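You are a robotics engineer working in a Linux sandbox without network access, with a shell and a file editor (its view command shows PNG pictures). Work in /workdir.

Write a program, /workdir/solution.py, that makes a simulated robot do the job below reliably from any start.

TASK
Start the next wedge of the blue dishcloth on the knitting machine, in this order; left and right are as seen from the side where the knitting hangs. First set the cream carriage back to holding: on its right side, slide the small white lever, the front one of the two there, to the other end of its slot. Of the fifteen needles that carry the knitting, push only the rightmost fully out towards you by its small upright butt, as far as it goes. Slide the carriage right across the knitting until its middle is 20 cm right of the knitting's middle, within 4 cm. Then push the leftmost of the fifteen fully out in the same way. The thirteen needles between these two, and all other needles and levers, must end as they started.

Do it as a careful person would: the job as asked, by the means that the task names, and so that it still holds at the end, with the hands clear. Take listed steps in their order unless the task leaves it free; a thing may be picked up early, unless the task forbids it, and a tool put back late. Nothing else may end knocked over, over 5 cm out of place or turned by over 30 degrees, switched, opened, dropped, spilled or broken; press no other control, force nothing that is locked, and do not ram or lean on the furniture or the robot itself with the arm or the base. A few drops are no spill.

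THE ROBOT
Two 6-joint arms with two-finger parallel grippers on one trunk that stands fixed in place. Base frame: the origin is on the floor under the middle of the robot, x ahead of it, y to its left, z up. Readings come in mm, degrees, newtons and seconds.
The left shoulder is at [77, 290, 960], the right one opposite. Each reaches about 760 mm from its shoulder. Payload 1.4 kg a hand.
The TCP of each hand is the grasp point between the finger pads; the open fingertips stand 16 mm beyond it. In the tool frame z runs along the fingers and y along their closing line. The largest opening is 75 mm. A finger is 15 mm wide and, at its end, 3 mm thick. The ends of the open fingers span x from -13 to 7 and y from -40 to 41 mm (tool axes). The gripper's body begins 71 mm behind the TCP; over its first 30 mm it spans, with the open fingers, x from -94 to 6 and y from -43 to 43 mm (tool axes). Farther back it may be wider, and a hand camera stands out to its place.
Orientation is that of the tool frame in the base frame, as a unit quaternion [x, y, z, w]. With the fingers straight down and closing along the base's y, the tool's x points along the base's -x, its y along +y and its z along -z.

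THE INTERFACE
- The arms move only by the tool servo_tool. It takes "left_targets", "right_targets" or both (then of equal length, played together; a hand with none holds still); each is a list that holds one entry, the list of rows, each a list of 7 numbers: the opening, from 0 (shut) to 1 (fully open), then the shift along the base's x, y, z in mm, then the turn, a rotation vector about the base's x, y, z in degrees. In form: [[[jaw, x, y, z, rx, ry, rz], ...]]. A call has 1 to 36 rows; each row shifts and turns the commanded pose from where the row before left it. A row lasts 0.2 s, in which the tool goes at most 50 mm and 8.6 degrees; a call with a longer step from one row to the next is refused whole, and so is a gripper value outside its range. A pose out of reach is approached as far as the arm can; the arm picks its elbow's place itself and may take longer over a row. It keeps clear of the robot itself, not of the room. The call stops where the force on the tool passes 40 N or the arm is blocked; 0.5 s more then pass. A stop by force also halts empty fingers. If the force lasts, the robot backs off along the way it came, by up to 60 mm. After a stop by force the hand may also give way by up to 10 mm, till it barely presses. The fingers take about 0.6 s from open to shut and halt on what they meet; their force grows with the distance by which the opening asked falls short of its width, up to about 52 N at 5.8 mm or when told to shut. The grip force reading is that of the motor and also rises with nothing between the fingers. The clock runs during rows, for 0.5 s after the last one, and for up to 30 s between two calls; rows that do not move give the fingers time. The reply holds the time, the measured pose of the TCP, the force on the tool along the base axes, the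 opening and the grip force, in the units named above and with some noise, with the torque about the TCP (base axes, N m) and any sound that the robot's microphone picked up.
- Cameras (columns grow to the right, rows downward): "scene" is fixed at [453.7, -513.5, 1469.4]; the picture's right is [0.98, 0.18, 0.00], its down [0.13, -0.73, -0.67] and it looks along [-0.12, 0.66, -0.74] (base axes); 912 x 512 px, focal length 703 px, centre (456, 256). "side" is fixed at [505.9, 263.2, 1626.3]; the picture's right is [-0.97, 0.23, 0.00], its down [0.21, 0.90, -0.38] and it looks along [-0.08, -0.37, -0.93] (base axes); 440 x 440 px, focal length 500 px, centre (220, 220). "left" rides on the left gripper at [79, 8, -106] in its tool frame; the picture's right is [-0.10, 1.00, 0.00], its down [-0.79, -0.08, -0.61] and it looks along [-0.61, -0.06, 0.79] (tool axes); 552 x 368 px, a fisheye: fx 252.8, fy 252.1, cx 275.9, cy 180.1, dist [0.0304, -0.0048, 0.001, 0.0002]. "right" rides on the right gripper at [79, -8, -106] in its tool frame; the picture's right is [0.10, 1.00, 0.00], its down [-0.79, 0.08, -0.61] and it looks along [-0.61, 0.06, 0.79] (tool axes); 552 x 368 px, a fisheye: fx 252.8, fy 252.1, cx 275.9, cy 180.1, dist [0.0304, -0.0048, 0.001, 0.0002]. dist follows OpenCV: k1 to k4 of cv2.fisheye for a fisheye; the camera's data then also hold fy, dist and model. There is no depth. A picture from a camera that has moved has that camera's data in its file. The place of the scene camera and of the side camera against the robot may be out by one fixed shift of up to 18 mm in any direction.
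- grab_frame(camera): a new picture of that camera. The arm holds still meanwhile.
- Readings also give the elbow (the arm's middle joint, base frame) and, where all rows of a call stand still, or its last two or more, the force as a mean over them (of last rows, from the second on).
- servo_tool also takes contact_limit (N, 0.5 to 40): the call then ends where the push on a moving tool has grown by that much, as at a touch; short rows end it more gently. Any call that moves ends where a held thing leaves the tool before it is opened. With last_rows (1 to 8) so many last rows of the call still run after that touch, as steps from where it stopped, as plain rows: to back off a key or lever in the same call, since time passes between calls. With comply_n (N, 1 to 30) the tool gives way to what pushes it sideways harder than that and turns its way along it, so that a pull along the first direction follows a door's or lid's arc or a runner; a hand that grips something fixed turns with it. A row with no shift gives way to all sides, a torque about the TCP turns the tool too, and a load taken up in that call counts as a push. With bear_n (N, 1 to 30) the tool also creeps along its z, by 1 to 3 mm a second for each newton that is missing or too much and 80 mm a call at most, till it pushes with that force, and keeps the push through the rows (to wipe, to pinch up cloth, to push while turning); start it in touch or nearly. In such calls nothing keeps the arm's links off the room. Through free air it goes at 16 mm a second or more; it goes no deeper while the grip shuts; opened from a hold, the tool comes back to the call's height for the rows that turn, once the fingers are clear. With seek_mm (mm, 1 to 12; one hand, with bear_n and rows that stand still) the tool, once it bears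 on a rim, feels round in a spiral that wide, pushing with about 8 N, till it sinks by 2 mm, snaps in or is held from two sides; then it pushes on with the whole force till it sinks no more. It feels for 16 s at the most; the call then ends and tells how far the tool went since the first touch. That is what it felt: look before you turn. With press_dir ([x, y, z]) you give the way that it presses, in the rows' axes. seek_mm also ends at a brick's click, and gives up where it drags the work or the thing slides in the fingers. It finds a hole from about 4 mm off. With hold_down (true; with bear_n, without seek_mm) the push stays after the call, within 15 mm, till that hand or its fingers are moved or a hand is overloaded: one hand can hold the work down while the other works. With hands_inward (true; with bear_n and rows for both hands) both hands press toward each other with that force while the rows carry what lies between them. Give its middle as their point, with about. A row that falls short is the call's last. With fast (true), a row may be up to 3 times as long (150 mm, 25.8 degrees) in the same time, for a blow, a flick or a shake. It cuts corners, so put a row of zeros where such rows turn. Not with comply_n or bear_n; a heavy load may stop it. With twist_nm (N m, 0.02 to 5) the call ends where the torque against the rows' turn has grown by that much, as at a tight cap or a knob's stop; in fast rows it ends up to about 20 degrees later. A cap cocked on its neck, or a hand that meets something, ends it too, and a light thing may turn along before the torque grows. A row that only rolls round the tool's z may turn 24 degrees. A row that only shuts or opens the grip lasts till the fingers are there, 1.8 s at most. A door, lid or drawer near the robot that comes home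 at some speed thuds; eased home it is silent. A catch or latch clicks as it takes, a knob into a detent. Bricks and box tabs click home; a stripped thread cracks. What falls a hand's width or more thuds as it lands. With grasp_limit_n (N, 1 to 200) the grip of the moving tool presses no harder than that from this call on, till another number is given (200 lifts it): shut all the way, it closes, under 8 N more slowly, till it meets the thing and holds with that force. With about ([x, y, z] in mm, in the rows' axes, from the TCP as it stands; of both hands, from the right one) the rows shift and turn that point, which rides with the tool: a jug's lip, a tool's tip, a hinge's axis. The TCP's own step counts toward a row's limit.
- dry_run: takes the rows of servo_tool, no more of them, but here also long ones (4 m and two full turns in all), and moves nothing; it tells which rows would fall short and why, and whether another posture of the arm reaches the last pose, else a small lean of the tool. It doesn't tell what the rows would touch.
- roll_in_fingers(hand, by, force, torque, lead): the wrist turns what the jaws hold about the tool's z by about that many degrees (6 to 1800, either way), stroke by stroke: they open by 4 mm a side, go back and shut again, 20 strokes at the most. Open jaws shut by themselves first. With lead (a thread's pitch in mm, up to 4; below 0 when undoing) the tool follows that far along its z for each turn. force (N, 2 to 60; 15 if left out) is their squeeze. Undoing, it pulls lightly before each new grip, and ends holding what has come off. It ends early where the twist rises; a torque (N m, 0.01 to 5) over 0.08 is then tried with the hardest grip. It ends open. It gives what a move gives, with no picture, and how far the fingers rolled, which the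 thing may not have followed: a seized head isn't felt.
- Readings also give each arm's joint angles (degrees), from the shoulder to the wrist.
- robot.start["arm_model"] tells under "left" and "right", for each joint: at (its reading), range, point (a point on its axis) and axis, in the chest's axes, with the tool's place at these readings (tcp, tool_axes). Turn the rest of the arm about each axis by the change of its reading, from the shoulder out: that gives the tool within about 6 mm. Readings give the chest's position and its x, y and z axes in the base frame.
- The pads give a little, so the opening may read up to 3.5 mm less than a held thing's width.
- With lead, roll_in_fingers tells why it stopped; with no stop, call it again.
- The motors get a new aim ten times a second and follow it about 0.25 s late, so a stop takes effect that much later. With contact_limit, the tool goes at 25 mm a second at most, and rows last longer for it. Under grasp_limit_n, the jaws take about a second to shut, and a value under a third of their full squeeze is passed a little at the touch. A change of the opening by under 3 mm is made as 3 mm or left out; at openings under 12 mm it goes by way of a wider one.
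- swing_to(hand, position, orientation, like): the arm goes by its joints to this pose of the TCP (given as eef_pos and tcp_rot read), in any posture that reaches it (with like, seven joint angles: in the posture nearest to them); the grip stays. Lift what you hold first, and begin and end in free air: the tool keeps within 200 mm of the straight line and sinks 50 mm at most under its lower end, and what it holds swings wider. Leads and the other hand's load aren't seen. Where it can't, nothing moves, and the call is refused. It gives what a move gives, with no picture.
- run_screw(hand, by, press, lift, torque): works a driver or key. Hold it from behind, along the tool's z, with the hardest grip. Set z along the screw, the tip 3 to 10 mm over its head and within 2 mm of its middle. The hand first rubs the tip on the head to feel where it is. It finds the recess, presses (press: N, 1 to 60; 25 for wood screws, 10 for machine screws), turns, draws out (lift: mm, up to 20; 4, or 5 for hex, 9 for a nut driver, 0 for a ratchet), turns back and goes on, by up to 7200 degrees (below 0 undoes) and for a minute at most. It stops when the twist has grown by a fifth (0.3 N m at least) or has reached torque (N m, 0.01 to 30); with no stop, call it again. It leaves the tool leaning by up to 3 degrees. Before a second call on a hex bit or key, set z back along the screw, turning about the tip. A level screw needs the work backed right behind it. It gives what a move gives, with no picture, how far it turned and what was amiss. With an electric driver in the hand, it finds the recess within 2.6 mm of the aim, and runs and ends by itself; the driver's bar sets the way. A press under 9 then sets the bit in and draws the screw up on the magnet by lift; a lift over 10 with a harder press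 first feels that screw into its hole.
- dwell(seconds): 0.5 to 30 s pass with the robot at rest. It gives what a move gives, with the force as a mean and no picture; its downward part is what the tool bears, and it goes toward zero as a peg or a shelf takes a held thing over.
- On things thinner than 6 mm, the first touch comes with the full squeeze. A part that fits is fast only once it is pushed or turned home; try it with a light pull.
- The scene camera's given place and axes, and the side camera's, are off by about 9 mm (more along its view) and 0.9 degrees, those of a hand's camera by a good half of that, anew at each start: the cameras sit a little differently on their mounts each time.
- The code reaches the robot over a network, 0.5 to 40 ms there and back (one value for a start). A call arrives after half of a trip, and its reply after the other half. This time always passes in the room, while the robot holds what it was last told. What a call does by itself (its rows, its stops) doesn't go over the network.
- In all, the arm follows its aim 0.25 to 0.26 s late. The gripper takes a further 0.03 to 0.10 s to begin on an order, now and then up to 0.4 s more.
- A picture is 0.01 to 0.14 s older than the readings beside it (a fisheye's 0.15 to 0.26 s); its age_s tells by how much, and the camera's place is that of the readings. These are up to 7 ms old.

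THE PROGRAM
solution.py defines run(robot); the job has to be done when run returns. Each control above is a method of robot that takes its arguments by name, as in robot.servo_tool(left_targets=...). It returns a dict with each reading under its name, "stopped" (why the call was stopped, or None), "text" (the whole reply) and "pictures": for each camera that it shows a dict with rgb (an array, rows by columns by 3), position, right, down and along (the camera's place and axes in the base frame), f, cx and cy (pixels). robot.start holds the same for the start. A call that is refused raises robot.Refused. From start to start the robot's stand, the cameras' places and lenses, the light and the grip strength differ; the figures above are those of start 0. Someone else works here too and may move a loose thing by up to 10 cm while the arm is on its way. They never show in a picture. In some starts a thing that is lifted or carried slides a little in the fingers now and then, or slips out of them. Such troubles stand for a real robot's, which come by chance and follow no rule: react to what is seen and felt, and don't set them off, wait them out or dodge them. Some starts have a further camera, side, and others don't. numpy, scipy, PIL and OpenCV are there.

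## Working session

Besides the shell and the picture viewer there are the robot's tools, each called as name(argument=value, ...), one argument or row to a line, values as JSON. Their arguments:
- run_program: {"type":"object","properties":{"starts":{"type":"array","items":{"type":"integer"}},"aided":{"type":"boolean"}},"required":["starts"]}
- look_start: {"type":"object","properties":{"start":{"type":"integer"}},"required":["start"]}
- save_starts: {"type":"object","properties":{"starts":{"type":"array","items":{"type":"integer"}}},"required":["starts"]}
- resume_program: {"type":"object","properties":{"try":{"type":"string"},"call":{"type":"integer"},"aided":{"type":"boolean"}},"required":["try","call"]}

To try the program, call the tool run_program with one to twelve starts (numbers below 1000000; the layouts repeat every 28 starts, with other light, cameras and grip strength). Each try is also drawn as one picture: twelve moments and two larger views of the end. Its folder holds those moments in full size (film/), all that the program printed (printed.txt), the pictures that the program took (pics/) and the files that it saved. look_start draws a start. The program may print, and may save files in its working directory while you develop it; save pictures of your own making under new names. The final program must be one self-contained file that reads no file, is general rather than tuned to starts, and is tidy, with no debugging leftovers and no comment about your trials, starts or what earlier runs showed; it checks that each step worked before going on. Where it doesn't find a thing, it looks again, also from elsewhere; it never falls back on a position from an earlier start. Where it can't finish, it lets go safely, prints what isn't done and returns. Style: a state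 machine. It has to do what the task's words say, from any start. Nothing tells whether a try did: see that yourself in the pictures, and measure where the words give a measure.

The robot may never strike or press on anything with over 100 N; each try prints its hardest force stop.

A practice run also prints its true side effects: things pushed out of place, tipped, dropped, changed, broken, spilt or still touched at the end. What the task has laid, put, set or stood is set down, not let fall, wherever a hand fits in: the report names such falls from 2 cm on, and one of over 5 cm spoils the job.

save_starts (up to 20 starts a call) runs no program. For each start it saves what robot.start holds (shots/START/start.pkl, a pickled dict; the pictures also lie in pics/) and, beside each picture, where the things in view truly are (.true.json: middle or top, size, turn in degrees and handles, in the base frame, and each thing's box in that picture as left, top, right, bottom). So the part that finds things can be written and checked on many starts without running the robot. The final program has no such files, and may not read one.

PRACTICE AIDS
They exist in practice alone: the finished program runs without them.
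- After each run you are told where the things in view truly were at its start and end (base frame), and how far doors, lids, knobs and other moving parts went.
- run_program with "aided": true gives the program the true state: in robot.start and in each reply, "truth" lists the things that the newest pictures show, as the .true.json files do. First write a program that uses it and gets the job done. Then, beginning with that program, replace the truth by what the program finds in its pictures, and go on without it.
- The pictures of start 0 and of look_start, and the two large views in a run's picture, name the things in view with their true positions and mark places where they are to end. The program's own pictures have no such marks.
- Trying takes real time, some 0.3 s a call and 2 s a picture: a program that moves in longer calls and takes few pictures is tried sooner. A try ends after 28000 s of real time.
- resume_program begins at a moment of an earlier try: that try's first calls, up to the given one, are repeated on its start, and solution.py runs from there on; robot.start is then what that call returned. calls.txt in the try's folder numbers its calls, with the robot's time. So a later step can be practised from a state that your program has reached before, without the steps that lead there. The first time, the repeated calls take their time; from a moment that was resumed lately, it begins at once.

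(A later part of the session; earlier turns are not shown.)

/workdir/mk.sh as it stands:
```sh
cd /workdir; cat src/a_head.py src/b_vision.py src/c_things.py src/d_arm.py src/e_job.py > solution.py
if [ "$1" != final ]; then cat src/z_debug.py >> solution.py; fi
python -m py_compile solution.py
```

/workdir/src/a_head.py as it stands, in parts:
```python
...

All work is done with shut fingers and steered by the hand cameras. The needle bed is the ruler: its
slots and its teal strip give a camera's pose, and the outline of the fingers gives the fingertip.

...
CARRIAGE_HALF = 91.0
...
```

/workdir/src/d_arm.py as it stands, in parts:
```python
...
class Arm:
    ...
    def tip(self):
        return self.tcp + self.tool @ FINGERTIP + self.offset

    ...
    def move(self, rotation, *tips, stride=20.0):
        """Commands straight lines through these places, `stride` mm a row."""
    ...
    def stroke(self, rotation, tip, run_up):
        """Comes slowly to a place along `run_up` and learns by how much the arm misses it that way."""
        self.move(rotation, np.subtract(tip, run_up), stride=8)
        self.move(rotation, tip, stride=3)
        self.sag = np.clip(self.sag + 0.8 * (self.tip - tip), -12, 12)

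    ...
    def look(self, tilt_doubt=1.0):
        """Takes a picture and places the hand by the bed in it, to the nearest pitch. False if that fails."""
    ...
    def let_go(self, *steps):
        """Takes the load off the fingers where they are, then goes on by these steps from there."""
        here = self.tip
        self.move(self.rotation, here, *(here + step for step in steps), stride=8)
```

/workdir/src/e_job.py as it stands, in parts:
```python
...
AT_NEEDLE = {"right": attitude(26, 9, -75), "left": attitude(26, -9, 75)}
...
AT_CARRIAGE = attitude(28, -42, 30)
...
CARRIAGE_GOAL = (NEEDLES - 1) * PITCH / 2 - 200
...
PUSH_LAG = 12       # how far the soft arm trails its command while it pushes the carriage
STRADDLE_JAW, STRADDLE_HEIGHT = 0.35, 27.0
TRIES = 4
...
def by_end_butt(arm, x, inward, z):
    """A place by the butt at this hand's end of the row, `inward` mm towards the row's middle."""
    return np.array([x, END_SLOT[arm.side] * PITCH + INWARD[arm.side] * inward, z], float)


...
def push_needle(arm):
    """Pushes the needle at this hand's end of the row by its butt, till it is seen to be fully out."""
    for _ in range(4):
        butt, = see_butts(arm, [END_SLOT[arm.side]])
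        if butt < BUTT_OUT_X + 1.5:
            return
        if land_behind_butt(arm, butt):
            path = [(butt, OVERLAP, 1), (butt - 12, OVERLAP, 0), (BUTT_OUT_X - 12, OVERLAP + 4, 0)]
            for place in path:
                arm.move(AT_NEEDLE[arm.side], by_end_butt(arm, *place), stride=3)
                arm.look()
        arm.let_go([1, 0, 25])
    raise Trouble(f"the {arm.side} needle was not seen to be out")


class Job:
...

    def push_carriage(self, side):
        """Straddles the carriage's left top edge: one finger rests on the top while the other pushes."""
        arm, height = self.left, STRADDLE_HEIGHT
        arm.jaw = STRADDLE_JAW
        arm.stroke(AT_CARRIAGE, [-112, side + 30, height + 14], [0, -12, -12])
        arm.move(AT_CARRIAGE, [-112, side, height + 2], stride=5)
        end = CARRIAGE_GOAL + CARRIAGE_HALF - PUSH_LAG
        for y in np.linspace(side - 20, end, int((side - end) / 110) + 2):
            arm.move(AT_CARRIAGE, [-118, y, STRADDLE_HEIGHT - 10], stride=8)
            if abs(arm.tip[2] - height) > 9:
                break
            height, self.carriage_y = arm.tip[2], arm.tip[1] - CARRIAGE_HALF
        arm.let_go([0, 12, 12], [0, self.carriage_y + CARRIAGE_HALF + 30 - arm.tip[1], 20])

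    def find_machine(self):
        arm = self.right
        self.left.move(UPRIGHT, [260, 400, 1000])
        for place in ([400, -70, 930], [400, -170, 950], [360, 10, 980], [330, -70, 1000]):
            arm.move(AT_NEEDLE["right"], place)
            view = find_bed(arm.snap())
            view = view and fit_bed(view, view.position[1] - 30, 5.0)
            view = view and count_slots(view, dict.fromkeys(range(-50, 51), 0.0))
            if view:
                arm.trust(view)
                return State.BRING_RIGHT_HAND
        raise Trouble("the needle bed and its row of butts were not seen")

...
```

```bash
cd /workdir; for s in 18 7 5; do echo == $s; grep -n -A16 'to \[ *-112' runs/018_start$s/log.txt | cut -c1-210 | head -24; done; ls runs | tail -5
```

```text
== 18
57:#72 l to [-112. 408.4 53. ] miss [-1.3 1.3 -0.7] sag [0. 0. 0.] F [ 4 3 -2]
58:#73 l to [-112. 396.4 41. ] miss [-0.9 0.8 0.5] sag [0. 0. 0.] F [ 3 4 -1]
59:#74 l to [-112. 366.4 29. ] miss [ 0.3 1.9 -0. ] sag [-0.7 0.6 0.4] F [ 2 5 -1]
60-#75 l to [-118. 346.4 17. ] miss [ 7.8 10.8 6.1] sag [-0.7 0.6 0.4] F [3 6 2]
61-#76 l to [-118. 262. 17.] miss [9.3 6.9 8.9] sag [-0.7 0.6 0.4] F [3 5 1]
62-#77 l to [-118. 177.6 17. ] miss [14.3 9.8 12.7] sag [-0.7 0.6 0.4] F [2 6 4]
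63-#78 l to [-118. 93.2 17. ] miss [25.5 14.5 15.8] sag [-0.7 0.6 0.4] F [-3 10 8]
64-#79 l to [-118. 8.9 17. ] miss [23.6 1.2 19.5] sag [-0.7 0.6 0.4] F [-3 6 5]
65-#80 l to [-118. -75.5 17. ] miss [21.5 -3.2 22.5] sag [-0.7 0.6 0.4] F [-2 6 5]
66-#81 l to [-96.5 -48.7 59.5] miss [ 1.2 -1.4 -0.1] sag [-0.7 0.6 0.4] F [ 3 -2 -2]
67-#82 l to [-70. -13.7 65. ] miss [-0.4 -2.2 -1.3] sag [-0.7 0.6 0.4] F [-4 2 0] | look [-71.2 -19.2 48. ] jump [ -0.8 -3.2 -15.7]
68-FIND_CARRIAGE -77.6 | look [-71.2 -19.1 48.1] jump [0. 0. 0.1] sight UNDECIDED 0.0
69-#85 l to [-60. 6.3 70. ] miss [-0.6 -1.4 -2. ] sag [-0.7 0.6 0.4] F [ 8 -3 -2] | look [-60.2 4.7 66.6] jump [ 0.4 -0.2 -1.4]
70-FIND_CARRIAGE -79.8 | look [-60.5 4.8 67.2] jump [-0.2 0.1 0.6] sight True 6.5
71-#88 l to [ 0. 61. 45.] miss [ 1.1 -2.6 -0.1] sag [-0.7 0.6 0.4] F [-6 3 0] | look [ 0.4 58.2 47.3] jump [-0.6 -0.2 2.4]
72-BUTT_PLACES [-0.1]
73-#90 l to [ 7.8 94.6 42. ] miss [-0.9 -0.5 -5.2] sag [-0.7 0.6 0.4] F [ 4 -1 0]
74-#91 l to [ 7.8 89.6 24. ] miss [ 0.2 -1.3 -2.1] sag [-0.7 0.6 0.4] F [1 1 2] | look [ 7.8 88.2 23.1] jump [-0.2 -0.1 1.2]
75-#93 l to [ 7.8 94.6 35. ] miss [ 0.6 -1.3 1. ] sag [-0.6 -0.4 -1.3] F [ 1 0 -1]
== 7
57:#72 l to [-112. 422.2 53. ] miss [-0.8 -0.2 -1.3] sag [0. 0. 0.] F [ 4 2 -1]
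58:#73 l to [-112. 410.2 41. ] miss [-1.2 -1.3 -0.9] sag [0. 0. 0.] F [ 2 3 -1]
59:#74 l to [-112. 380.2 29. ] miss [-2.4 0.2 0.8] sag [-1. -1. -0.7] F [ 3 4 -2]
60-#75 l to [-118. 360.2 17. ] miss [ 6.3 13.9 6.2] sag [-1. -1. -0.7] F [2 6 0]
61-#76 l to [-118. 273.1 17. ] miss [ 8.5 10.2 9.4] sag [-1. -1. -0.7] F [2 6 2]
62-#77 l to [-118. 185.9 17. ] miss [14.5 12.9 13. ] sag [-1. -1. -0.7] F [2 7 2]
63-#78 l to [-118. 98.8 17. ] miss [26.7 21. 16.4] sag [-1. -1. -0.7] F [-4 9 9]
64-#79 l to [-118. 11.6 17. ] miss [23.6 5.3 19.9] sag [-1. -1. -0.7] F [-1 4 5]
65-#80 l to [-118. -75.5 17. ] miss [21.7 1.8 22. ] sag [-1. -1. -0.7] F [-3 6 6]
66-#81 l to [-96.3 -43.7 59. ] miss [ 2. 2. -0.4] sag [-1. -1. -0.7] F [ 4 -3 -4]
67-#82 l to [-70. -8.7 65. ] miss [2.2 2.6 0.3] sag [-1. -1. -0.7] F [-5 1 0] | look [-68.7 -6.5 50.2] jump [ -0.8 -0.4 -15.1]
68-FIND_CARRIAGE -70.4 | look [-68.6 -6.6 50.3] jump [ 0. -0. 0.] sight UNDECIDED 0.0
69-#85 l to [-60. 11.3 70. ] miss [ 0.6 1.7 -2.2] sag [-1. -1. -0.7] F [ 3 -1 -1] | look [-59.2 11.8 67. ] jump [ 0.3 -1.2 -0.9]
70-FIND_CARRIAGE -70.5 | look [-59.3 11.8 67. ] jump [-0.1 -0. 0.1] sight True -6.5
71-#88 l to [ 0. 61. 45.] miss [0.3 1.7 0.1] sag [-1. -1. -0.7] F [-5 1 0] | look [-2.6 61.2 49.1] jump [-2.8 -1.5 3.9]
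72-BUTT_PLACES [0.4]
73-#90 l to [ 8.3 94.6 42. ] miss [-0.6 2.7 -1.6] sag [-1. -1. -0.7] F [-1 -1 2]
74-#91 l to [ 8.3 89.6 24. ] miss [-0.4 2. -1.5] sag [-1. -1. -0.7] F [0 0 2] | look [ 8.8 93.6 23. ] jump [0.8 2. 0.5]
75-#93 l to [ 8.3 94.6 35. ] miss [ 0.2 2. -1. ] sag [-1.3 0.5 -1.9] F [ 1 0 -2]
== 5
55:#69 l to [-112. 382.6 53. ] miss [-0.7 -1.5 -0.1] sag [0. 0. 0.] F [ 3 4 -1]
56:#70 l to [-112. 370.6 41. ] miss [-0.5 0.1 1.3] sag [0. 0. 0.] F [ 3 3 -1]
57:#71 l to [-112. 340.6 29. ] miss [ 0.1 1.7 -1.1] sag [-0.4 0.1 1.1] F [ 3 4 -2]
58-#72 l to [-118. 320.6 17. ] miss [ 8.7 12.2 1.2] sag [-0.4 0.1 1.1] F [3 6 0]
59-#73 l to [-118. 221.6 17. ] miss [ 7.3 9.9 -2.1] sag [-0.4 0.1 1.1] F [ 2 4 -2]
60-#74 l to [-118. 122.5 17. ] miss [13.6 19.4 -5.3] sag [-0.4 0.1 1.1] F [-4 7 3]
61-#75 l to [-118. 23.5 17. ] miss [18.1 19.7 -6.9] sag [-0.4 0.1 1.1] F [-3 6 3]
62-#76 l to [-118. -75.5 17. ] miss [11.9 12.7 -6.8] sag [-0.4 0.1 1.1] F [-3 6 2]
63-#77 l to [-106.1 -32.8 30.2] miss [ 0.4 0.9 -3.1] sag [-0.4 0.1 1.1] F [ 3 -2 -2]
64-#78 l to [-70. 2.2 65. ] miss [ 0.7 0.6 -1.6] sag [-0.4 0.1 1.1] F [-1 -1 -2] | look [-66.6 2.4 72.7] jump [ 2.7 -0.4 9.3]
65-FIND_CARRIAGE -63.6 | look [-66.6 2.3 72.7] jump [-0. -0. -0.] sight True 13.0
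66-#81 l to [ 0. 61. 45.] miss [ 2.3 1.2 -2. ] sag [-0.4 0.1 1.1] F [-6 2 0] | look [ 5.1 60.6 44. ] jump [ 2.8 -1.6 1.1]
67-BUTT_PLACES [0.1]
68-#83 l to [ 8.1 94.6 42. ] miss [ 1.4 1. -3.4] sag [-0.4 0.1 1.1] F [ 3 -2 -1]
69-#84 l to [ 8.1 89.6 24. ] miss [ 0.4 1.2 -2.9] sag [-0.4 0.1 1.1] F [-1 1 2] | look [10.4 87.8 21.2] jump [ 1.8 -3. 0.1] sight True 6.5
70-#86 l to [ 8.1 94.6 35. ] miss [-1.9 2.3 -4.9] sag [-0.1 1. -1.2] F [ 4 -1 -2]
71-#87 l to [ 8.1 89.6 17. ] miss [ 0.1 0.5 -0.8] sag [-0.1 1. -1.2] F [0 2 1] | look [ 8. 89.8 16.1] jump [-0.1 -0.3 -0. ]
72-#89 l to [ 8.1 94.6 23. ] miss [-4.8 1. -8.6] sag [-0. 1.5 -1.9] F [ 2 -2 -2]
73-#90 l to [ 8.1 89.6 5. ] miss [-0.6 -0.5 -0.3] sag [-0. 1.5 -1.9] F [0 1 2] | look [ 7.6 89.4 4.7] jump [0.1 0.3 0. ] sight UNDECIDED 0.0
017_start5
017_start7
018_start18
018_start5
018_start7
```

```bash
cd /workdir; for d in runs/01[5-8]_*; do grep -A3 'LANDED True' $d/log.txt | grep -v '^--' | sed -E 's/sag \[[^]]*\]//; s/miss \[[^]]*\]//' | cut -c1-120 | tr '\n' ' ' | sed -E 's/LANDED/\nLANDED/g; s/#[0-9]+ [lr] to \[[^]]*\]//g; s/ +/ /g'; done | cut -c1-260
```

```text
LANDED True right [10.2 1.3 5.4] F [ 6 2 -1] | look [7.2 1.9 5.3] jump [ 0.2 -0. -0.4] F [6 2 0] | look [-3.7 2.1 5.2] jump [ 0. -0.3 -0. ] F [ 6 1 -2] | look [-42.9 1.9 6.5] jump [ 0.3 -0.5 0.5] 
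LANDED True left [ 9.4 -0.7 5.7] F [ 3 1 -1] | look [ 6.7 90.3 4.6] jump [ 0.3 0.1 -1. ] F [ 5 -1 0] | look [-5.8 90.6 4.6] jump [0.1 0.1 0. ] F [ 5 1 -2] | look [-48.1 92.6 4.5] jump [0.2 1.1 0.3] 
LANDED True right [8.2 1.8 5. ] F [ 6 1 -1] | look [7.6 1.6 5. ] jump [ 0.2 -0.5 -2. ] F [ 4 1 -1] | look [-6.2 0.9 4.8] jump [-0.1 -0.1 -0.2] F [ 5 0 -2] | look [-47.8 -1.7 4.5] jump [ 0.9 -1.4 -0.9] 
LANDED True left [ 9.4 -1.8 5.3] F [ 7 -1 0] | look [ 6.7 87.5 4.6] jump [-0.2 0.2 -0.2] F [ 6 -2 -2] | look [-5. 87.6 4.7] jump [0. 0. 0.2] F [ 6 0 -1] | look [-44.9 87.4 8.7] jump [ 0. -0. 1.6] 
LANDED True right [7.3 2.2 5. ] F [7 2 0] | look [8. 3.1 5. ] jump [-0.3 -0.3 -1.1] F [ 5 2 -1] | look [-3.2 3.4 4.9] jump [ 0.3 -0.2 -0.3] F [ 6 2 -1] | look [-43.8 4.4 7.4] jump [ 0.1 -0.9 0.3] 
LANDED True left [ 8.1 -0.7 5.2] F [6 0 0] | look [ 7.4 90.1 5.2] jump [ 0. 0.3 -1.5] F [4 0 0] | look [-5. 90.2 5.1] jump [-0.1 0.4 -0.1] F [5 0 0] | look [-46.4 91.9 5. ] jump [ 0.6 0.8 -0.3] 
LANDED True right [8.1 1.5 5.1] F [ 6 1 -1] | look [6.6 1.8 5.1] jump [ 0.1 -0.3 -1.2] F [ 6 1 -3] | look [-4.4 1.2 4.9] jump [-0.1 -0.2 -0.4] F [ 5 0 -1] | look [-47.5 -1.2 5. ] jump [ 0.7 -1.4 0.5] 
LANDED True left [ 8.7 -2.1 5.2] F [ 6 -2 -1] | look [ 6.9 89.3 4.7] jump [-0. 0.5 -1.1] F [ 5 -2 -1] | look [-5.2 89.8 4.7] jump [0.1 0.1 0. ] F [ 4 0 -2] | look [-48.2 92.5 4.6] jump [0.3 1.6 0.2] 
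LANDED True right [8.9 2. 4.9] F [ 6 2 -1] | look [6.5 2.6 4.8] jump [-0. -0.2 -0.7] F [ 5 2 -1] | look [-6.5 2.5 4.6] jump [-0.4 -0.2 0.1] F [ 8 2 -2] | look [-43.6 1.3 7.3] jump [ 0.4 -0.6 -0.5] 
LANDED True left [ 8.3 -1.1 4.4] F [ 6 -1 -1] | look [ 5.8 89.8 4.3] jump [ 0.3 -0.1 0.2] F [6 0 0] | look [-7.1 90.3 4.4] jump [-0.1 0.1 0.3] F [ 5 1 -2] | look [-48.7 92.7 6.3] jump [ 0.2 -0.4 1.4] 
LANDED True right [8.9 1.8 5.1] F [7 3 0] | look [6.9 2.2 5. ] jump [-0.3 -0.2 -1.2] F [ 6 2 -1] | look [-5. 2.4 5. ] jump [ 0.1 -0.3 0.1] F [ 7 2 -2] | look [-43.6 1.5 7.8] jump [ 0.6 -1.1 0.1] 
LANDED True left [ 7.7 -1.2 5.1] F [ 6 -1 0] | look [ 6.8 89.7 5. ] jump [ 0.2 0. -1.6] F [5 0 0] | look [-4.4 89.7 5.1] jump [-0. -0.3 0.2] F [ 4 -1 -2] | look [-47.5 92.3 5. ] jump [ 0.3 0.5 -0.3] 
LANDED True right [8.2 2.2 5.3] F [ 5 2 -2] | look [7.7 2.1 5. ] jump [-0.2 -0.3 -1.7] F [ 5 1 -1] | look [-5. 2. 4.8] jump [ 0.2 -0.2 -0.3] F [ 6 1 -2] | look [-43.3 1.2 6.8] jump [ 0.9 -1.2 -1.3] 
LANDED True left [ 8. -0.9 4.6] F [ 6 -2 -1] | look [ 5.2 89.5 4.5] jump [-0. -0.1 -0.2] F [5 0 0] | look [-4.7 89.5 4.5] jump [0.3 0. 0.1] F [ 6 -1 0] | look [-44.2 90.4 6.9] jump [0. 0.6 1.3] 
LANDED True right [9.6 1.3 5.6] F [ 8 2 -1] | look [5. 2.3 5. ] jump [ 0. -0.2 -1.1] F [ 4 2 -2] | look [-7.2 2. 4.9] jump [-0.1 -0.1 0. ] F [ 6 2 -2] | look [-43.8 0.9 6.8] jump [ 0.4 -1. 0.1] 
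LANDED True left [ 8.8 -1.3 5.5] F [6 0 1] | look [ 7.5 89.6 4.7] jump [ 0.2 0.6 -1.4] F [ 6 -1 -1] | look [-6.2 90. 4.6] jump [-0. -0.1 -0.2] F [ 6 1 -1] | look [-48.1 92.4 4.6] jump [0.4 1. 0.1] 
LANDED True right [9.1 1.3 5.1] F [6 1 0] | look [7.8 1.6 5.1] jump [-0. -0.6 -0.9] F [6 3 0] | look [-5.7 2. 5. ] jump [ 0. -0.2 -0.2] F [ 7 2 -1] | look [-44.4 0.1 7.6] jump [ 0.6 -1. 0.4] 
LANDED True left [ 9.1 -1.4 4.4] F [ 5 -1 -1] | look [ 4.1 89.5 4.3] jump [-0.3 -0.2 -1. ] F [ 5 -1 -2] | look [-6.5 89.4 4.4] jump [0.1 0.2 0. ] F [ 5 -1 0] | look [-45.2 89.1 9.4] jump [ 0.7 0.4 -0.3] 
LANDED True right [7.3 1.1 4.8] F [ 4 0 -1] | look [7.4 1.8 4.9] jump [ 0.2 -0.4 -2. ] F [ 5 2 -1] | look [-6.1 2.1 4.7] jump [ 0. -0.1 -0.2] F [ 7 1 -1] | look [-43.5 1.9 7.5] jump [ 1. -1.3 -1.2] 
LANDED True left [ 7.6 -0.4 5.3] F [ 6 -1 -1] | look [ 5.7 89.2 4.5] jump [-0. 0.1 -0.3] F [ 5 -1 -1] | look [-5.8 89.6 4.5] jump [-0. -0.2 0.2] F [ 5 0 -2] | look [-45.3 91.5 7.5] jump [0.1 0.4 1.1] 
LANDED True right [6.4 2.2 5. ] F [ 6 2 -1] | look [6.1 2.5 5. ] jump [-0.3 -0.1 -1.1] F [ 6 2 -1] | look [-5.5 2.5 4.9] jump [ 0.2 -0.1 -0. ] F [ 7 1 -2] | look [-43.8 2.3 7.5] jump [ 0.4 -1. -0. ] 
LANDED True left [ 8.8 -2.2 4.7] F [5 0 0] | look [ 7.4 89. 4.7] jump [ 0.4 0.5 -1.3] F [ 5 -1 -1] | look [-6. 89.5 4.7] jump [ 0.1 -0. -0. ] F [ 5 0 -1] | look [-44.5 90. 8.5] jump [ 0.6 0.9 -0.3] grep: runs/015_start7/log.txt: No such file or directory
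```

```bash
cd /workdir; cp -r src src_v2; python - <<'E'
p='src/e_job.py';s=open(p).read()
s=s.replace("""            for place in path:
                arm.move(AT_NEEDLE[arm.side], by_end_butt(arm, *place), stride=3)
                arm.look()
""","""            arm.move(AT_NEEDLE[arm.side], *(by_end_butt(arm, *place) for place in path), stride=3)
""")
s=s.replace("STRADDLE_JAW, STRADDLE_HEIGHT = 0.35, 27.0","STRADDLE_JAW, STRADDLE_HEIGHT = 0.35, 22.0")
old=s[s.index("    def push_carriage"):s.index("    def find_machine")]
new='''    def push_carriage(self, side):
        """Straddles the carriage's left top edge: one finger rests on the top while the other pushes."""
        arm, height = self.left, STRADDLE_HEIGHT
        arm.jaw = STRADDLE_JAW
        arm.stroke(AT_CARRIAGE, [-112, side + 30, height + 19], [0, -12, -12])
        arm.move(AT_CARRIAGE, [-112, side, height + 7], stride=5)
        end = CARRIAGE_GOAL + CARRIAGE_HALF - PUSH_LAG
        for y in np.linspace(side - 20, end, int((side - end) / 110) + 2):
            arm.move(AT_CARRIAGE, [-118, y, STRADDLE_HEIGHT - 5], stride=8)
            if abs(arm.tip[2] - height) > 9:
                break
            height, self.carriage_y = arm.tip[2], arm.tip[1] - CARRIAGE_HALF
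        # The top is level, so what the height has changed by is an error of the readings.
        arm.offset = arm.offset + [0, 0, STRADDLE_HEIGHT - height]
        arm.let_go([0, 12, 12], [0, self.carriage_y + CARRIAGE_HALF + 30 - arm.tip[1], 20])

'''
s=s.replace(old,new)
open(p,'w').write(s)
p='src/a_head.py';s=open(p).read()
s=s.replace("""All work is done with shut fingers and steered by the hand cameras. The needle bed is the ruler: its
slots and its teal strip give a camera's pose, and the outline of the fingers gives the fingertip.""","""The fingers only push, steered by the hand cameras. The needle bed is the ruler: its slots and its
teal strip give a camera's pose, and the outline of the fingers gives the fingertip.""")
open(p,'w').write(s)
E
sh mk.sh
```

```text
(no output)
```

run_program(
  starts=[19,20,21,22,23,24],
)

```text
start 19: the program ran to its end; ended at 158 s after 96 calls; force stops 0; side effects: none; picture: runs/019_start19/film.png
truly, at the start (base frame, mm): right hold lever middle [524.0, 147.0, 805.0], slid to 13.0 (shut 0.0, open 13.0); first left needle middle [533.0, -47.0, 795.0], slid to 22.2 (shut 0.0, open 70.0); carriage middle [494.0, 226.0, 813.0], slid to -276.0 (shut -440.0, open 440.0); fifteenth left needle middle [533.0, 44.0, 795.0], slid to 22.5 (shut 0.0, open 70.0); knitting middle [457.0, -2.0, 756.0], its own corners [[449.0, 25.0, 718.0], [458.0, -53.0, 745.0], [458.0, -50.0, 781.0], [458.0, 46.0, 781.0]], 20% lying open; cast-on comb middle [456.0, -30.0, 720.0], turned -90.0 degrees; tenth left needle middle [533.0, 12.0, 795.0], slid to 22.2 (shut 0.0, open 70.0); eleventh left needle middle [533.0, 18.0, 795.0], slid to 22.2 (shut 0.0, open 70.0); twelfth left needle middle [533.0, 25.0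, 795.0], slid to 22.2 (shut 0.0, open 70.0); fifth right needle middle [556.0, -79.0, 795.0], slid to 0.0 (shut 0.0, open 70.0); sixth right needle middle [556.0, -86.0, 795.0], slid to 0.0 (shut 0.0, open 70.0); fourteenth left needle middle [533.0, 38.0, 795.0], slid to 22.2 (shut 0.0, open 70.0); eighth right needle middle [556.0, -99.0, 795.0], slid to 0.0 (shut 0.0, open 70.0); ninth right needle middle [556.0, -105.0, 795.0], slid to 0.0 (shut 0.0, open 70.0); tenth right needle middle [556.0, -112.0, 795.0], slid to 0.0 (shut 0.0, open 70.0); eleventh right needle middle [556.0, -118.0, 795.0], slid to 0.0 (shut 0.0, open 70.0)
truly, at the end (base frame, mm): first left needle middle [486.0, -47.0, 795.0], slid to 69.3 (shut 0.0, open 70.0); carriage middle [494.0, -187.0, 813.0], slid to 136.4 (shut -440.0, open 440.0); fifteenth left needle middle [486.0, 44.0, 795.0], slid to 69.4 (shut 0.0, open 70.0); fifteenth left needle latch middle [421.0, 44.0, 790.0], turned to 16.3 degrees (shut 14.0, open 172.0); eleventh left needle latch middle [468.0, 18.0, 790.0], turned to 16.9 degrees (shut 14.0, open 172.0); tenth left needle latch middle [468.0, 12.0, 790.0], turned to 16.9 degrees (shut 14.0, open 172.0); ninth left needle latch middle [468.0, 5.0, 790.0], turned to 16.4 degrees (shut 14.0, open 172.0); eighth left needle latch middle [468.0, -1.0, 790.0], turned to 17.0 degrees (shut 14.0, open 172.0); seventh left needle latch middle [468.0, -8.0, 790.0], turned to 17.0 degrees (shut 14.0, open 172.0); sixth left needle latch middle [468.0, -14.0, 790.0], turned to 14.7 degrees (shut 14.0, open 172.0); fifth left needle latch middle [468.0, -21.0, 790.0], turned to 16.4 degrees (shut 14.0, open 172.0); first left needle latch middle [430.0, -47.0, 790.0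], turned to 169.5 degrees (shut 14.0, open 172.0); fourth left needle latch middle [468.0, -27.0, 790.0], turned to 16.4 degrees (shut 14.0, open 172.0); knitting middle [457.0, -2.0, 756.0], its own corners [[449.0, 25.0, 718.0], [458.0, -53.0, 745.0], [458.0, -50.0, 781.0], [458.0, 46.0, 781.0]], 20% lying open; third left needle latch middle [468.0, -34.0, 790.0], turned to 16.9 degrees (shut 14.0, open 172.0); fourteenth left needle middle [533.0, 38.0, 795.0], slid to 22.2 (shut 0.0, open 70.0)
truly, parts that move: right hold lever slides from 0 (shut) to 13 (open) mm: 13 at the start, -0 to 13 on the way, 0 at the end; first left needle slides from 0 (shut) to 70 (open) mm: 22.2 at the start, 22.2 to 69.5 on the way, 69.3 at the end; carriage slides from -440 (shut) to 440 (open) mm: -276 at the start, -276.1 to 136.4 on the way, 136.4 at the end; fifteenth left needle slides from 0 (shut) to 70 (open) mm: 22.5 at the start, 22.1 to 69.5 on the way, 69.4 at the end; tenth left needle slides from 0 (shut) to 70 (open) mm: 22.2 at the start, 22.1 to 22.2 on the way, 22.1 at the end; eleventh left needle slides from 0 (shut) to 70 (open) mm: 22.2 at the start, 22.1 to 22.2 on the way, 22.1 at the end; twelfth left needle slides from 0 (shut) to 70 (open) mm: 22.2 at the start, 22.1 to 22.2 on the way, 22.1 at the end; fifth right needle slides from 0 (shut) to 70 (open) mm: 0 at the start, 0 to 0 on the way, 0 at the end
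The next wedge is started.

start 20: the program ran to its end; ended at 160 s after 96 calls; force stops 0; side effects: none; picture: runs/019_start20/film.png
truly, at the start (base frame, mm): right hold lever middle [524.0, 197.0, 805.0], slid to 13.0 (shut 0.0, open 13.0); first left needle middle [533.0, 3.0, 795.0], slid to 22.2 (shut 0.0, open 70.0); carriage middle [494.0, 276.0, 813.0], slid to -276.0 (shut -440.0, open 440.0); fifteenth left needle middle [533.0, 94.0, 795.0], slid to 22.5 (shut 0.0, open 70.0); stitch dial middle [501.0, 276.0, 834.0], turned to 120.0 degrees (shut 0.0, open 240.0); carriage handle middle [537.0, 276.0, 861.0], turned to 0.0 degrees (shut 0.0, open 80.0); right slip lever middle [563.0, 177.0, 816.0], slid to 0.0 (shut 0.0, open 13.0); twenty-eighth left needle middle [556.0, 179.0, 795.0], slid to 0.0 (shut 0.0, open 70.0); twenty-seventh left needle middle [556.0, 172.0, 795.0], slid to 0.0 (shut 0.0, open 70.0); twenty-sixth left needle middle [556.0, 166.0, 795.0], slid to 0.0 (shut 0.0, open 70.0); twenty-fifth left needle middle [556.0, 159.0, 795.0], slid to 0.0 (shut 0.0, open 70.0); twenty-fourth left needle middle [556.0, 153.0, 795.0], slid to 0.0 (shut 0.0, open 70.0); twenty-third left needle middle [556.0, 146.0, 795.0], slid to 0.0 (shut 0.0, open 70.0); twenty-second left needle middle [556.0, 140.0, 795.0], slid to 0.0 (shut 0.0, open 70.0); twenty-first left needle middle [556.0, 133.0, 795.0], slid to 0.0 (shut 0.0, open 70.0); twentieth left needle middle [556.0, 127.0, 795.0], slid to 0.0 (shut 0.0, open 70.0)
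truly, at the end (base frame, mm): first left needle middle [486.0, 3.0, 795.0], slid to 69.5 (shut 0.0, open 70.0); carriage middle [494.0, -143.0, 813.0], slid to 143.2 (shut -440.0, open 440.0); fifteenth left needle middle [486.0, 94.0, 795.0], slid to 69.5 (shut 0.0, open 70.0); fifteenth left needle latch middle [421.0, 94.0, 790.0], turned to 16.3 degrees (shut 14.0, open 172.0); twelfth left needle latch middle [468.0, 75.0, 790.0], turned to 16.4 degrees (shut 14.0, open 172.0); eleventh left needle latch middle [468.0, 68.0, 790.0], turned to 16.9 degrees (shut 14.0, open 172.0); tenth left needle latch middle [468.0, 62.0, 790.0], turned to 16.9 degrees (shut 14.0, open 172.0); ninth left needle latch middle [468.0, 55.0, 790.0], turned to 16.4 degrees (shut 14.0, open 172.0); eighth left needle latch middle [468.0, 49.0, 790.0], turned to 17.1 degrees (shut 14.0, open 172.0); seventh left needle latch middle [468.0, 42.0, 790.0], turned to 17.0 degrees (shut 14.0, open 172.0); sixth left needle latch middle [468.0, 36.0, 790.0], turned to 14.7 degrees (shut 14.0, open 172.0); fifth left needle latch middle [468.0, 29.0, 790.0], turned to 16.4 degrees (shut 14.0, open 172.0); first left needle latch middle [430.0, 3.0, 790.0], turned to 169.6 degrees (shut 14.0, open 172.0); fourth left needle latch middle [468.0, 23.0, 790.0], turned to 16.3 degrees (shut 14.0, open 172.0); knitting middle [457.0, 48.0, 756.0], its own corners [[449.0, 75.0, 718.0], [458.0, -3.0, 745.0], [458.0, 0.0, 781.0], [458.0, 96.0, 781.0]], 20% lying open; third left needle latch middle [468.0, 16.0, 790.0], turned to 16.3 degrees (shut 14.0, open 172.0)
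truly, parts that move: right hold lever slides from 0 (shut) to 13 (open) mm: 13 at the start, -0 to 13 on the way, 0 at the end; first left needle slides from 0 (shut) to 70 (open) mm: 22.2 at the start, 22.2 to 69.5 on the way, 69.5 at the end; carriage slides from -440 (shut) to 440 (open) mm: -276 at the start, -276.1 to 143.2 on the way, 143.2 at the end; fifteenth left needle slides from 0 (shut) to 70 (open) mm: 22.5 at the start, 22.1 to 69.5 on the way, 69.5 at the end; stitch dial turns from 0 (shut) to 240 (open) degrees: 120 at the start, 120 to 120 on the way, 120 at the end; carriage handle turns from 0 (shut) to 80 (open) degrees: 0 at the start, 0 to 0 on the way, 0 at the end; right slip lever slides from 0 (shut) to 13 (open) mm: 0 at the start, 0 to 0 on the way, 0 at the end; twenty-eighth left needle slides from 0 (shut) to 70 (open) mm: 0 at the start, 0 to 0 on the way, 0 at the end
The next wedge is started.

start 21: the program ran to its end; ended at 155 s after 94 calls; force stops 0; side effects: none; picture: runs/019_start21/film.png
truly, at the start (base frame, mm): right hold lever middle [524.0, 147.0, 805.0], slid to 13.0 (shut 0.0, open 13.0); carriage middle [494.0, 226.0, 813.0], slid to -276.0 (shut -440.0, open 440.0); knitting middle [457.0, -2.0, 756.0], its own corners [[449.0, 25.0, 718.0], [458.0, -53.0, 745.0], [458.0, -50.0, 781.0], [458.0, 46.0, 781.0]], 20% lying open; cast-on comb middle [456.0, -30.0, 720.0], turned -90.0 degrees; stitch dial middle [501.0, 226.0, 834.0], turned to 120.0 degrees (shut 0.0, open 240.0); yarn over the mast middle [581.0, 35.0, 1200.0]; carriage handle middle [537.0, 226.0, 861.0], turned to 0.0 degrees (shut 0.0, open 80.0); comb's hanging weight middle [458.0, -35.0, 668.0], turned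 -99.0 degrees; right slip lever middle [563.0, 127.0, 816.0], slid to 0.0 (shut 0.0, open 13.0); hundreds knob middle [626.0, -80.0, 820.0], turned to 0.0 degrees (shut 0.0, open 360.0); tens knob middle [626.0, -97.0, 820.0], turned to 72.0 degrees (shut 0.0, open 360.0); yarn tension dial middle [628.0, 22.0, 1187.0], turned to 90.0 degrees (shut 0.0, open 180.0); counter trip lever middle [626.0, -141.0, 813.0], turned to 0.0 degrees (shut 0.0, open 62.0); spare machine needle middle [604.0, 613.0, 763.0], turned -65.0 degrees
truly, at the end (base frame, mm): right hold lever middle [537.0, -273.0, 805.0], slid to 0.0 (shut 0.0, open 13.0); first left needle middle [486.0, -47.0, 795.0], slid to 69.5 (shut 0.0, open 70.0); carriage middle [494.0, -195.0, 813.0], slid to 144.7 (shut -440.0, open 440.0); fifteenth left needle middle [486.0, 44.0, 795.0], slid to 69.4 (shut 0.0, open 70.0); fifteenth left needle latch middle [421.0, 44.0, 790.0], turned to 16.2 degrees (shut 14.0, open 172.0); tenth left needle latch middle [468.0, 12.0, 790.0], turned to 16.9 degrees (shut 14.0, open 172.0); ninth left needle latch middle [468.0, 5.0, 790.0], turned to 16.4 degrees (shut 14.0, open 172.0); eighth left needle latch middle [468.0, -1.0, 790.0], turned to 17.0 degrees (shut 14.0, open 172.0); seventh left needle latch middle [468.0, -8.0, 790.0], turned to 17.1 degrees (shut 14.0, open 172.0); sixth left needle latch middle [468.0, -14.0, 790.0], turned to 14.7 degrees (shut 14.0, open 172.0); fifth left needle latch middle [468.0, -21.0, 790.0], turned to 16.9 degrees (shut 14.0, open 172.0); first left needle latch middle [430.0, -47.0, 790.0], turned to 169.5 degrees (shut 14.0, open 172.0); fourth left needle latch middle [468.0, -27.0, 790.0], turned to 16.4 degrees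 (shut 14.0, open 172.0); knitting middle [457.0, -2.0, 756.0], its own corners [[449.0, 25.0, 718.0], [458.0, -53.0, 745.0], [458.0, -50.0, 781.0], [458.0, 46.0, 781.0]], 20% lying open; third left needle latch middle [468.0, -34.0, 790.0], turned to 16.4 degrees (shut 14.0, open 172.0); fourteenth left needle middle [533.0, 38.0, 795.0], slid to 22.1 (shut 0.0, open 70.0)
truly, parts that move: right hold lever slides from 0 (shut) to 13 (open) mm: 13 at the start, -0 to 13 on the way, 0 at the end; carriage slides from -440 (shut) to 440 (open) mm: -276 at the start, -276.1 to 144.7 on the way, 144.7 at the end; stitch dial turns from 0 (shut) to 240 (open) degrees: 120 at the start, 120 to 120 on the way, 120 at the end; carriage handle turns from 0 (shut) to 80 (open) degrees: 0 at the start, 0 to 0 on the way, 0 at the end; right slip lever slides from 0 (shut) to 13 (open) mm: 0 at the start, 0 to 0 on the way, 0 at the end; hundreds knob turns from 0 (shut) to 360 (open) degrees: 0 at the start, 0 to 0 on the way, 0 at the end; tens knob turns from 0 (shut) to 360 (open) degrees: 72 at the start, 72 to 72 on the way, 72 at the end; yarn tension dial turns from 0 (shut) to 180 (open) degrees: 90 at the start, 90 to 90 on the way, 90 at the end
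The next wedge is started.

start 22: the program ran to its end; ended at 156 s after 94 calls; force stops 0; side effects: none; picture: runs/019_start22/film.png
truly, at the start (base frame, mm): right hold lever middle [524.0, 197.0, 805.0], slid to 13.0 (shut 0.0, open 13.0); carriage middle [494.0, 276.0, 813.0], slid to -276.0 (shut -440.0, open 440.0); stitch dial middle [501.0, 276.0, 834.0], turned to 120.0 degrees (shut 0.0, open 240.0); carriage handle middle [537.0, 276.0, 861.0], turned to 0.0 degrees (shut 0.0, open 80.0); right slip lever middle [563.0, 177.0, 816.0], slid to 0.0 (shut 0.0, open 13.0); knitting middle [457.0, 48.0, 756.0], its own corners [[449.0, 75.0, 718.0], [458.0, -3.0, 745.0], [458.0, 0.0, 781.0], [458.0, 96.0, 781.0]], 20% lying open; cast-on comb middle [456.0, 20.0, 720.0], turned -90.0 degrees; yarn over the mast middle [581.0, 85.0, 1200.0]; comb's hanging weight middle [458.0, 15.0, 668.0], turned -99.0 degrees; yarn tension dial middle [628.0, 72.0, 1187.0], turned to 90.0 degrees (shut 0.0, open 180.0); units knob middle [626.0, -63.0, 820.0], turned to 324.0 degrees (shut 0.0, open 360.0); tens knob middle [626.0, -47.0, 820.0], turned to 72.0 degrees (shut 0.0, open 360.0); hundreds knob middle [626.0, -30.0, 820.0], turned to 0.0 degrees (shut 0.0, open 360.0); counter trip lever middle [626.0, -91.0, 813.0], turned to 0.0 degrees (shut 0.0, open 62.0)
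truly, at the end (base frame, mm): right hold lever middle [537.0, -246.0, 805.0], slid to 0.0 (shut 0.0, open 13.0); first left needle middle [486.0, 3.0, 795.0], slid to 69.5 (shut 0.0, open 70.0); carriage middle [494.0, -167.0, 813.0], slid to 167.3 (shut -440.0, open 440.0); fifteenth left needle middle [486.0, 94.0, 795.0], slid to 69.5 (shut 0.0, open 70.0); fifteenth left needle latch middle [421.0, 94.0, 790.0], turned to 16.3 degrees (shut 14.0, open 172.0); ninth left needle latch middle [468.0, 55.0, 790.0], turned to 16.4 degrees (shut 14.0, open 172.0); eighth left needle latch middle [468.0, 49.0, 790.0], turned to 17.1 degrees (shut 14.0, open 172.0); seventh left needle latch middle [468.0, 42.0, 790.0], turned to 17.2 degrees (shut 14.0, open 172.0); sixth left needle latch middle [468.0, 36.0, 790.0], turned to 14.7 degrees (shut 14.0, open 172.0); fifth left needle latch middle [468.0, 29.0, 790.0], turned to 16.4 degrees (shut 14.0, open 172.0); first left needle latch middle [430.0, 3.0, 790.0], turned to 169.5 degrees (shut 14.0, open 172.0); fourth left needle latch middle [468.0, 23.0, 790.0], turned to 16.4 degrees (shut 14.0, open 172.0); knitting middle [457.0, 48.0, 756.0], its own corners [[449.0, 75.0, 718.0], [458.0, -3.0, 745.0], [458.0, 0.0, 781.0], [458.0, 96.0, 781.0]], 20% lying open; third left needle latch middle [468.0, 16.0, 790.0], turned to 16.4 degrees (shut 14.0, open 172.0); fourteenth left needle middle [533.0, 88.0, 795.0], slid to 22.1 (shut 0.0, open 70.0); thirteenth left needle middle [533.0, 81.0, 795.0], slid to 22.2 (shut 0.0, open 70.0)
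truly, parts that move: right hold lever slides from 0 (shut) to 13 (open) mm: 13 at the start, -0 to 13 on the way, 0 at the end; carriage slides from -440 (shut) to 440 (open) mm: -276 at the start, -276.2 to 167.3 on the way, 167.3 at the end; stitch dial turns from 0 (shut) to 240 (open) degrees: 120 at the start, 120 to 120 on the way, 120 at the end; carriage handle turns from 0 (shut) to 80 (open) degrees: 0 at the start, 0 to 0 on the way, 0 at the end; right slip lever slides from 0 (shut) to 13 (open) mm: 0 at the start, 0 to 0 on the way, 0 at the end; yarn tension dial turns from 0 (shut) to 180 (open) degrees: 90 at the start, 90 to 90 on the way, 90 at the end; units knob turns from 0 (shut) to 360 (open) degrees: 324 at the start, 324 to 324 on the way, 324 at the end; tens knob turns from 0 (shut) to 360 (open) degrees: 72 at the start, 72 to 72 on the way, 72 at the end
The next wedge is started.

start 23: the program ran to its end; ended at 159 s after 96 calls; force stops 0; side effects: none; picture: runs/019_start23/film.png
truly, at the start (base frame, mm): right hold lever middle [524.0, 147.0, 805.0], slid to 13.0 (shut 0.0, open 13.0); first left needle middle [533.0, -47.0, 795.0], slid to 22.2 (shut 0.0, open 70.0); carriage middle [494.0, 226.0, 813.0], slid to -276.0 (shut -440.0, open 440.0); stitch dial middle [501.0, 226.0, 834.0], turned to 120.0 degrees (shut 0.0, open 240.0); carriage handle middle [537.0, 226.0, 861.0], turned to 0.0 degrees (shut 0.0, open 80.0); knitting middle [457.0, -2.0, 756.0], its own corners [[449.0, 25.0, 718.0], [458.0, -53.0, 745.0], [458.0, -50.0, 781.0], [458.0, 46.0, 781.0]], 20% lying open; left hold lever middle [537.0, 305.0, 805.0], slid to 0.0 (shut 0.0, open 13.0); right slip lever middle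 [563.0, 127.0, 816.0], slid to 0.0 (shut 0.0, open 13.0); third left needle middle [533.0, -34.0, 795.0], slid to 22.2 (shut 0.0, open 70.0); ninth right needle middle [556.0, -105.0, 795.0], slid to 0.0 (shut 0.0, open 70.0); eighth right needle middle [556.0, -99.0, 795.0], slid to 0.0 (shut 0.0, open 70.0); tenth right needle middle [556.0, -112.0, 795.0], slid to 0.0 (shut 0.0, open 70.0); seventh right needle middle [556.0, -92.0, 795.0], slid to 0.0 (shut 0.0, open 70.0); eleventh right needle middle [556.0, -118.0, 795.0], slid to 0.0 (shut 0.0, open 70.0); sixth right needle middle [556.0, -86.0, 795.0], slid to 0.0 (shut 0.0, open 70.0); twelfth right needle middle [556.0, -125.0, 795.0], slid to 0.0 (shut 0.0, open 70.0)
truly, at the end (base frame, mm): right hold lever middle [537.0, -259.0, 805.0], slid to 0.0 (shut 0.0, open 13.0); first left needle middle [486.0, -47.0, 795.0], slid to 69.5 (shut 0.0, open 70.0); carriage middle [494.0, -181.0, 813.0], slid to 130.7 (shut -440.0, open 440.0); fifteenth left needle middle [486.0, 44.0, 795.0], slid to 69.5 (shut 0.0, open 70.0); fifteenth left needle latch middle [421.0, 44.0, 790.0], turned to 16.2 degrees (shut 14.0, open 172.0); eleventh left needle latch middle [468.0, 18.0, 790.0], turned to 17.0 degrees (shut 14.0, open 172.0); tenth left needle latch middle [468.0, 12.0, 790.0], turned to 17.0 degrees (shut 14.0, open 172.0); ninth left needle latch middle [468.0, 5.0, 790.0], turned to 16.4 degrees (shut 14.0, open 172.0); eighth left needle latch middle [468.0, -1.0, 790.0], turned to 17.0 degrees (shut 14.0, open 172.0); seventh left needle latch middle [468.0, -8.0, 790.0], turned to 17.0 degrees (shut 14.0, open 172.0); sixth left needle latch middle [468.0, -14.0, 790.0], turned to 14.6 degrees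 (shut 14.0, open 172.0); fifth left needle latch middle [468.0, -21.0, 790.0], turned to 16.3 degrees (shut 14.0, open 172.0); first left needle latch middle [430.0, -47.0, 790.0], turned to 169.5 degrees (shut 14.0, open 172.0); fourth left needle latch middle [468.0, -27.0, 790.0], turned to 16.4 degrees (shut 14.0, open 172.0); knitting middle [457.0, -2.0, 756.0], its own corners [[449.0, 25.0, 718.0], [458.0, -53.0, 745.0], [458.0, -50.0, 781.0], [458.0, 46.0, 781.0]], 20% lying open; third left needle latch middle [468.0, -34.0, 790.0], turned to 16.4 degrees (shut 14.0, open 172.0)
truly, parts that move: right hold lever slides from 0 (shut) to 13 (open) mm: 13 at the start, -0 to 13 on the way, 0 at the end; first left needle slides from 0 (shut) to 70 (open) mm: 22.2 at the start, 22.2 to 69.5 on the way, 69.5 at the end; carriage slides from -440 (shut) to 440 (open) mm: -276 at the start, -276.1 to 130.7 on the way, 130.7 at the end; stitch dial turns from 0 (shut) to 240 (open) degrees: 120 at the start, 120 to 120 on the way, 120 at the end; carriage handle turns from 0 (shut) to 80 (open) degrees: 0 at the start, 0 to 0 on the way, 0 at the end; left hold lever slides from 0 (shut) to 13 (open) mm: 0 at the start, 0 to 0 on the way, 0 at the end; right slip lever slides from 0 (shut) to 13 (open) mm: 0 at the start, 0 to 0 on the way, 0 at the end; third left needle slides from 0 (shut) to 70 (open) mm: 22.2 at the start, 22.1 to 22.2 on the way, 22.1 at the end
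The next wedge is started.

start 24: the program ran to its end; ended at 154 s after 93 calls; force stops 0; side effects: none; picture: runs/019_start24/film.png
truly, at the start (base frame, mm): right hold lever middle [524.0, 197.0, 805.0], slid to 13.0 (shut 0.0, open 13.0); first left needle middle [533.0, 3.0, 795.0], slid to 22.2 (shut 0.0, open 70.0); carriage middle [494.0, 276.0, 813.0], slid to -276.0 (shut -440.0, open 440.0); stitch dial middle [501.0, 276.0, 834.0], turned to 120.0 degrees (shut 0.0, open 240.0); carriage handle middle [537.0, 276.0, 861.0], turned to 0.0 degrees (shut 0.0, open 80.0); right slip lever middle [563.0, 177.0, 816.0], slid to 0.0 (shut 0.0, open 13.0); twenty-seventh left needle middle [556.0, 172.0, 795.0], slid to 0.0 (shut 0.0, open 70.0); seventeenth right needle middle [556.0, -107.0, 795.0], slid to 0.0 (shut 0.0, open 70.0); eighteenth right needle middle [556.0, -114.0, 795.0], slid to 0.0 (shut 0.0, open 70.0); sixteenth right needle middle [556.0, -101.0, 795.0], slid to 0.0 (shut 0.0, open 70.0); fifteenth right needle middle [556.0, -94.0, 795.0], slid to 0.0 (shut 0.0, open 70.0); fourteenth right needle middle [556.0, -88.0, 795.0], slid to 0.0 (shut 0.0, open 70.0); thirteenth right needle middle [556.0, -81.0, 795.0], slid to 0.0 (shut 0.0, open 70.0); twelfth right needle middle [556.0, -75.0, 795.0], slid to 0.0 (shut 0.0, open 70.0); eleventh right needle middle [556.0, -68.0, 795.0], slid to 0.0 (shut 0.0, open 70.0); left hold lever middle [537.0, 354.0, 805.0], slid to 0.0 (shut 0.0, open 13.0)
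truly, at the end (base frame, mm): right hold lever middle [537.0, -227.0, 805.0], slid to 0.0 (shut 0.0, open 13.0); first left needle middle [486.0, 3.0, 795.0], slid to 69.5 (shut 0.0, open 70.0); carriage middle [494.0, -148.0, 813.0], slid to 148.4 (shut -440.0, open 440.0); fifteenth left needle middle [486.0, 94.0, 795.0], slid to 69.5 (shut 0.0, open 70.0); fifteenth left needle latch middle [421.0, 94.0, 790.0], turned to 16.3 degrees (shut 14.0, open 172.0); eleventh left needle latch middle [468.0, 68.0, 790.0], turned to 17.0 degrees (shut 14.0, open 172.0); tenth left needle latch middle [468.0, 62.0, 790.0], turned to 16.4 degrees (shut 14.0, open 172.0); ninth left needle latch middle [468.0, 55.0, 790.0], turned to 16.4 degrees (shut 14.0, open 172.0); eighth left needle latch middle [468.0, 49.0, 790.0], turned to 17.1 degrees (shut 14.0, open 172.0); seventh left needle latch middle [468.0, 42.0, 790.0], turned to 17.0 degrees (shut 14.0, open 172.0); sixth left needle latch middle [468.0, 36.0, 790.0], turned to 14.7 degrees (shut 14.0, open 172.0); fifth left needle latch middle [468.0, 29.0, 790.0], turned to 16.4 degrees (shut 14.0, open 172.0); first left needle latch middle [430.0, 3.0, 790.0], turned to 169.6 degrees (shut 14.0, open 172.0); fourth left needle latch middle [468.0, 23.0, 790.0], turned to 16.3 degrees (shut 14.0, open 172.0); third left needle latch middle [468.0, 16.0, 790.0], turned to 16.8 degrees (shut 14.0, open 172.0); knitting middle [457.0, 48.0, 756.0], its own corners [[449.0, 75.0, 718.0], [458.0, -3.0, 745.0], [458.0, 0.0, 781.0], [458.0, 96.0, 781.0]], 20% lying open
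truly, parts that move: right hold lever slides from 0 (shut) to 13 (open) mm: 13 at the start, -0 to 13 on the way, 0 at the end; first left needle slides from 0 (shut) to 70 (open) mm: 22.2 at the start, 22.2 to 69.5 on the way, 69.5 at the end; carriage slides from -440 (shut) to 440 (open) mm: -276 at the start, -276.1 to 148.4 on the way, 148.4 at the end; stitch dial turns from 0 (shut) to 240 (open) degrees: 120 at the start, 120 to 120 on the way, 120 at the end; carriage handle turns from 0 (shut) to 80 (open) degrees: 0 at the start, 0 to 0 on the way, 0 at the end; right slip lever slides from 0 (shut) to 13 (open) mm: 0 at the start, 0 to 0 on the way, 0 at the end; twenty-seventh left needle slides from 0 (shut) to 70 (open) mm: 0 at the start, 0 to 0 on the way, 0 at the end; seventeenth right needle slides from 0 (shut) to 70 (open) mm: 0 at the start, 0 to 0 on the way, 0 at the end
The next wedge is started.
```

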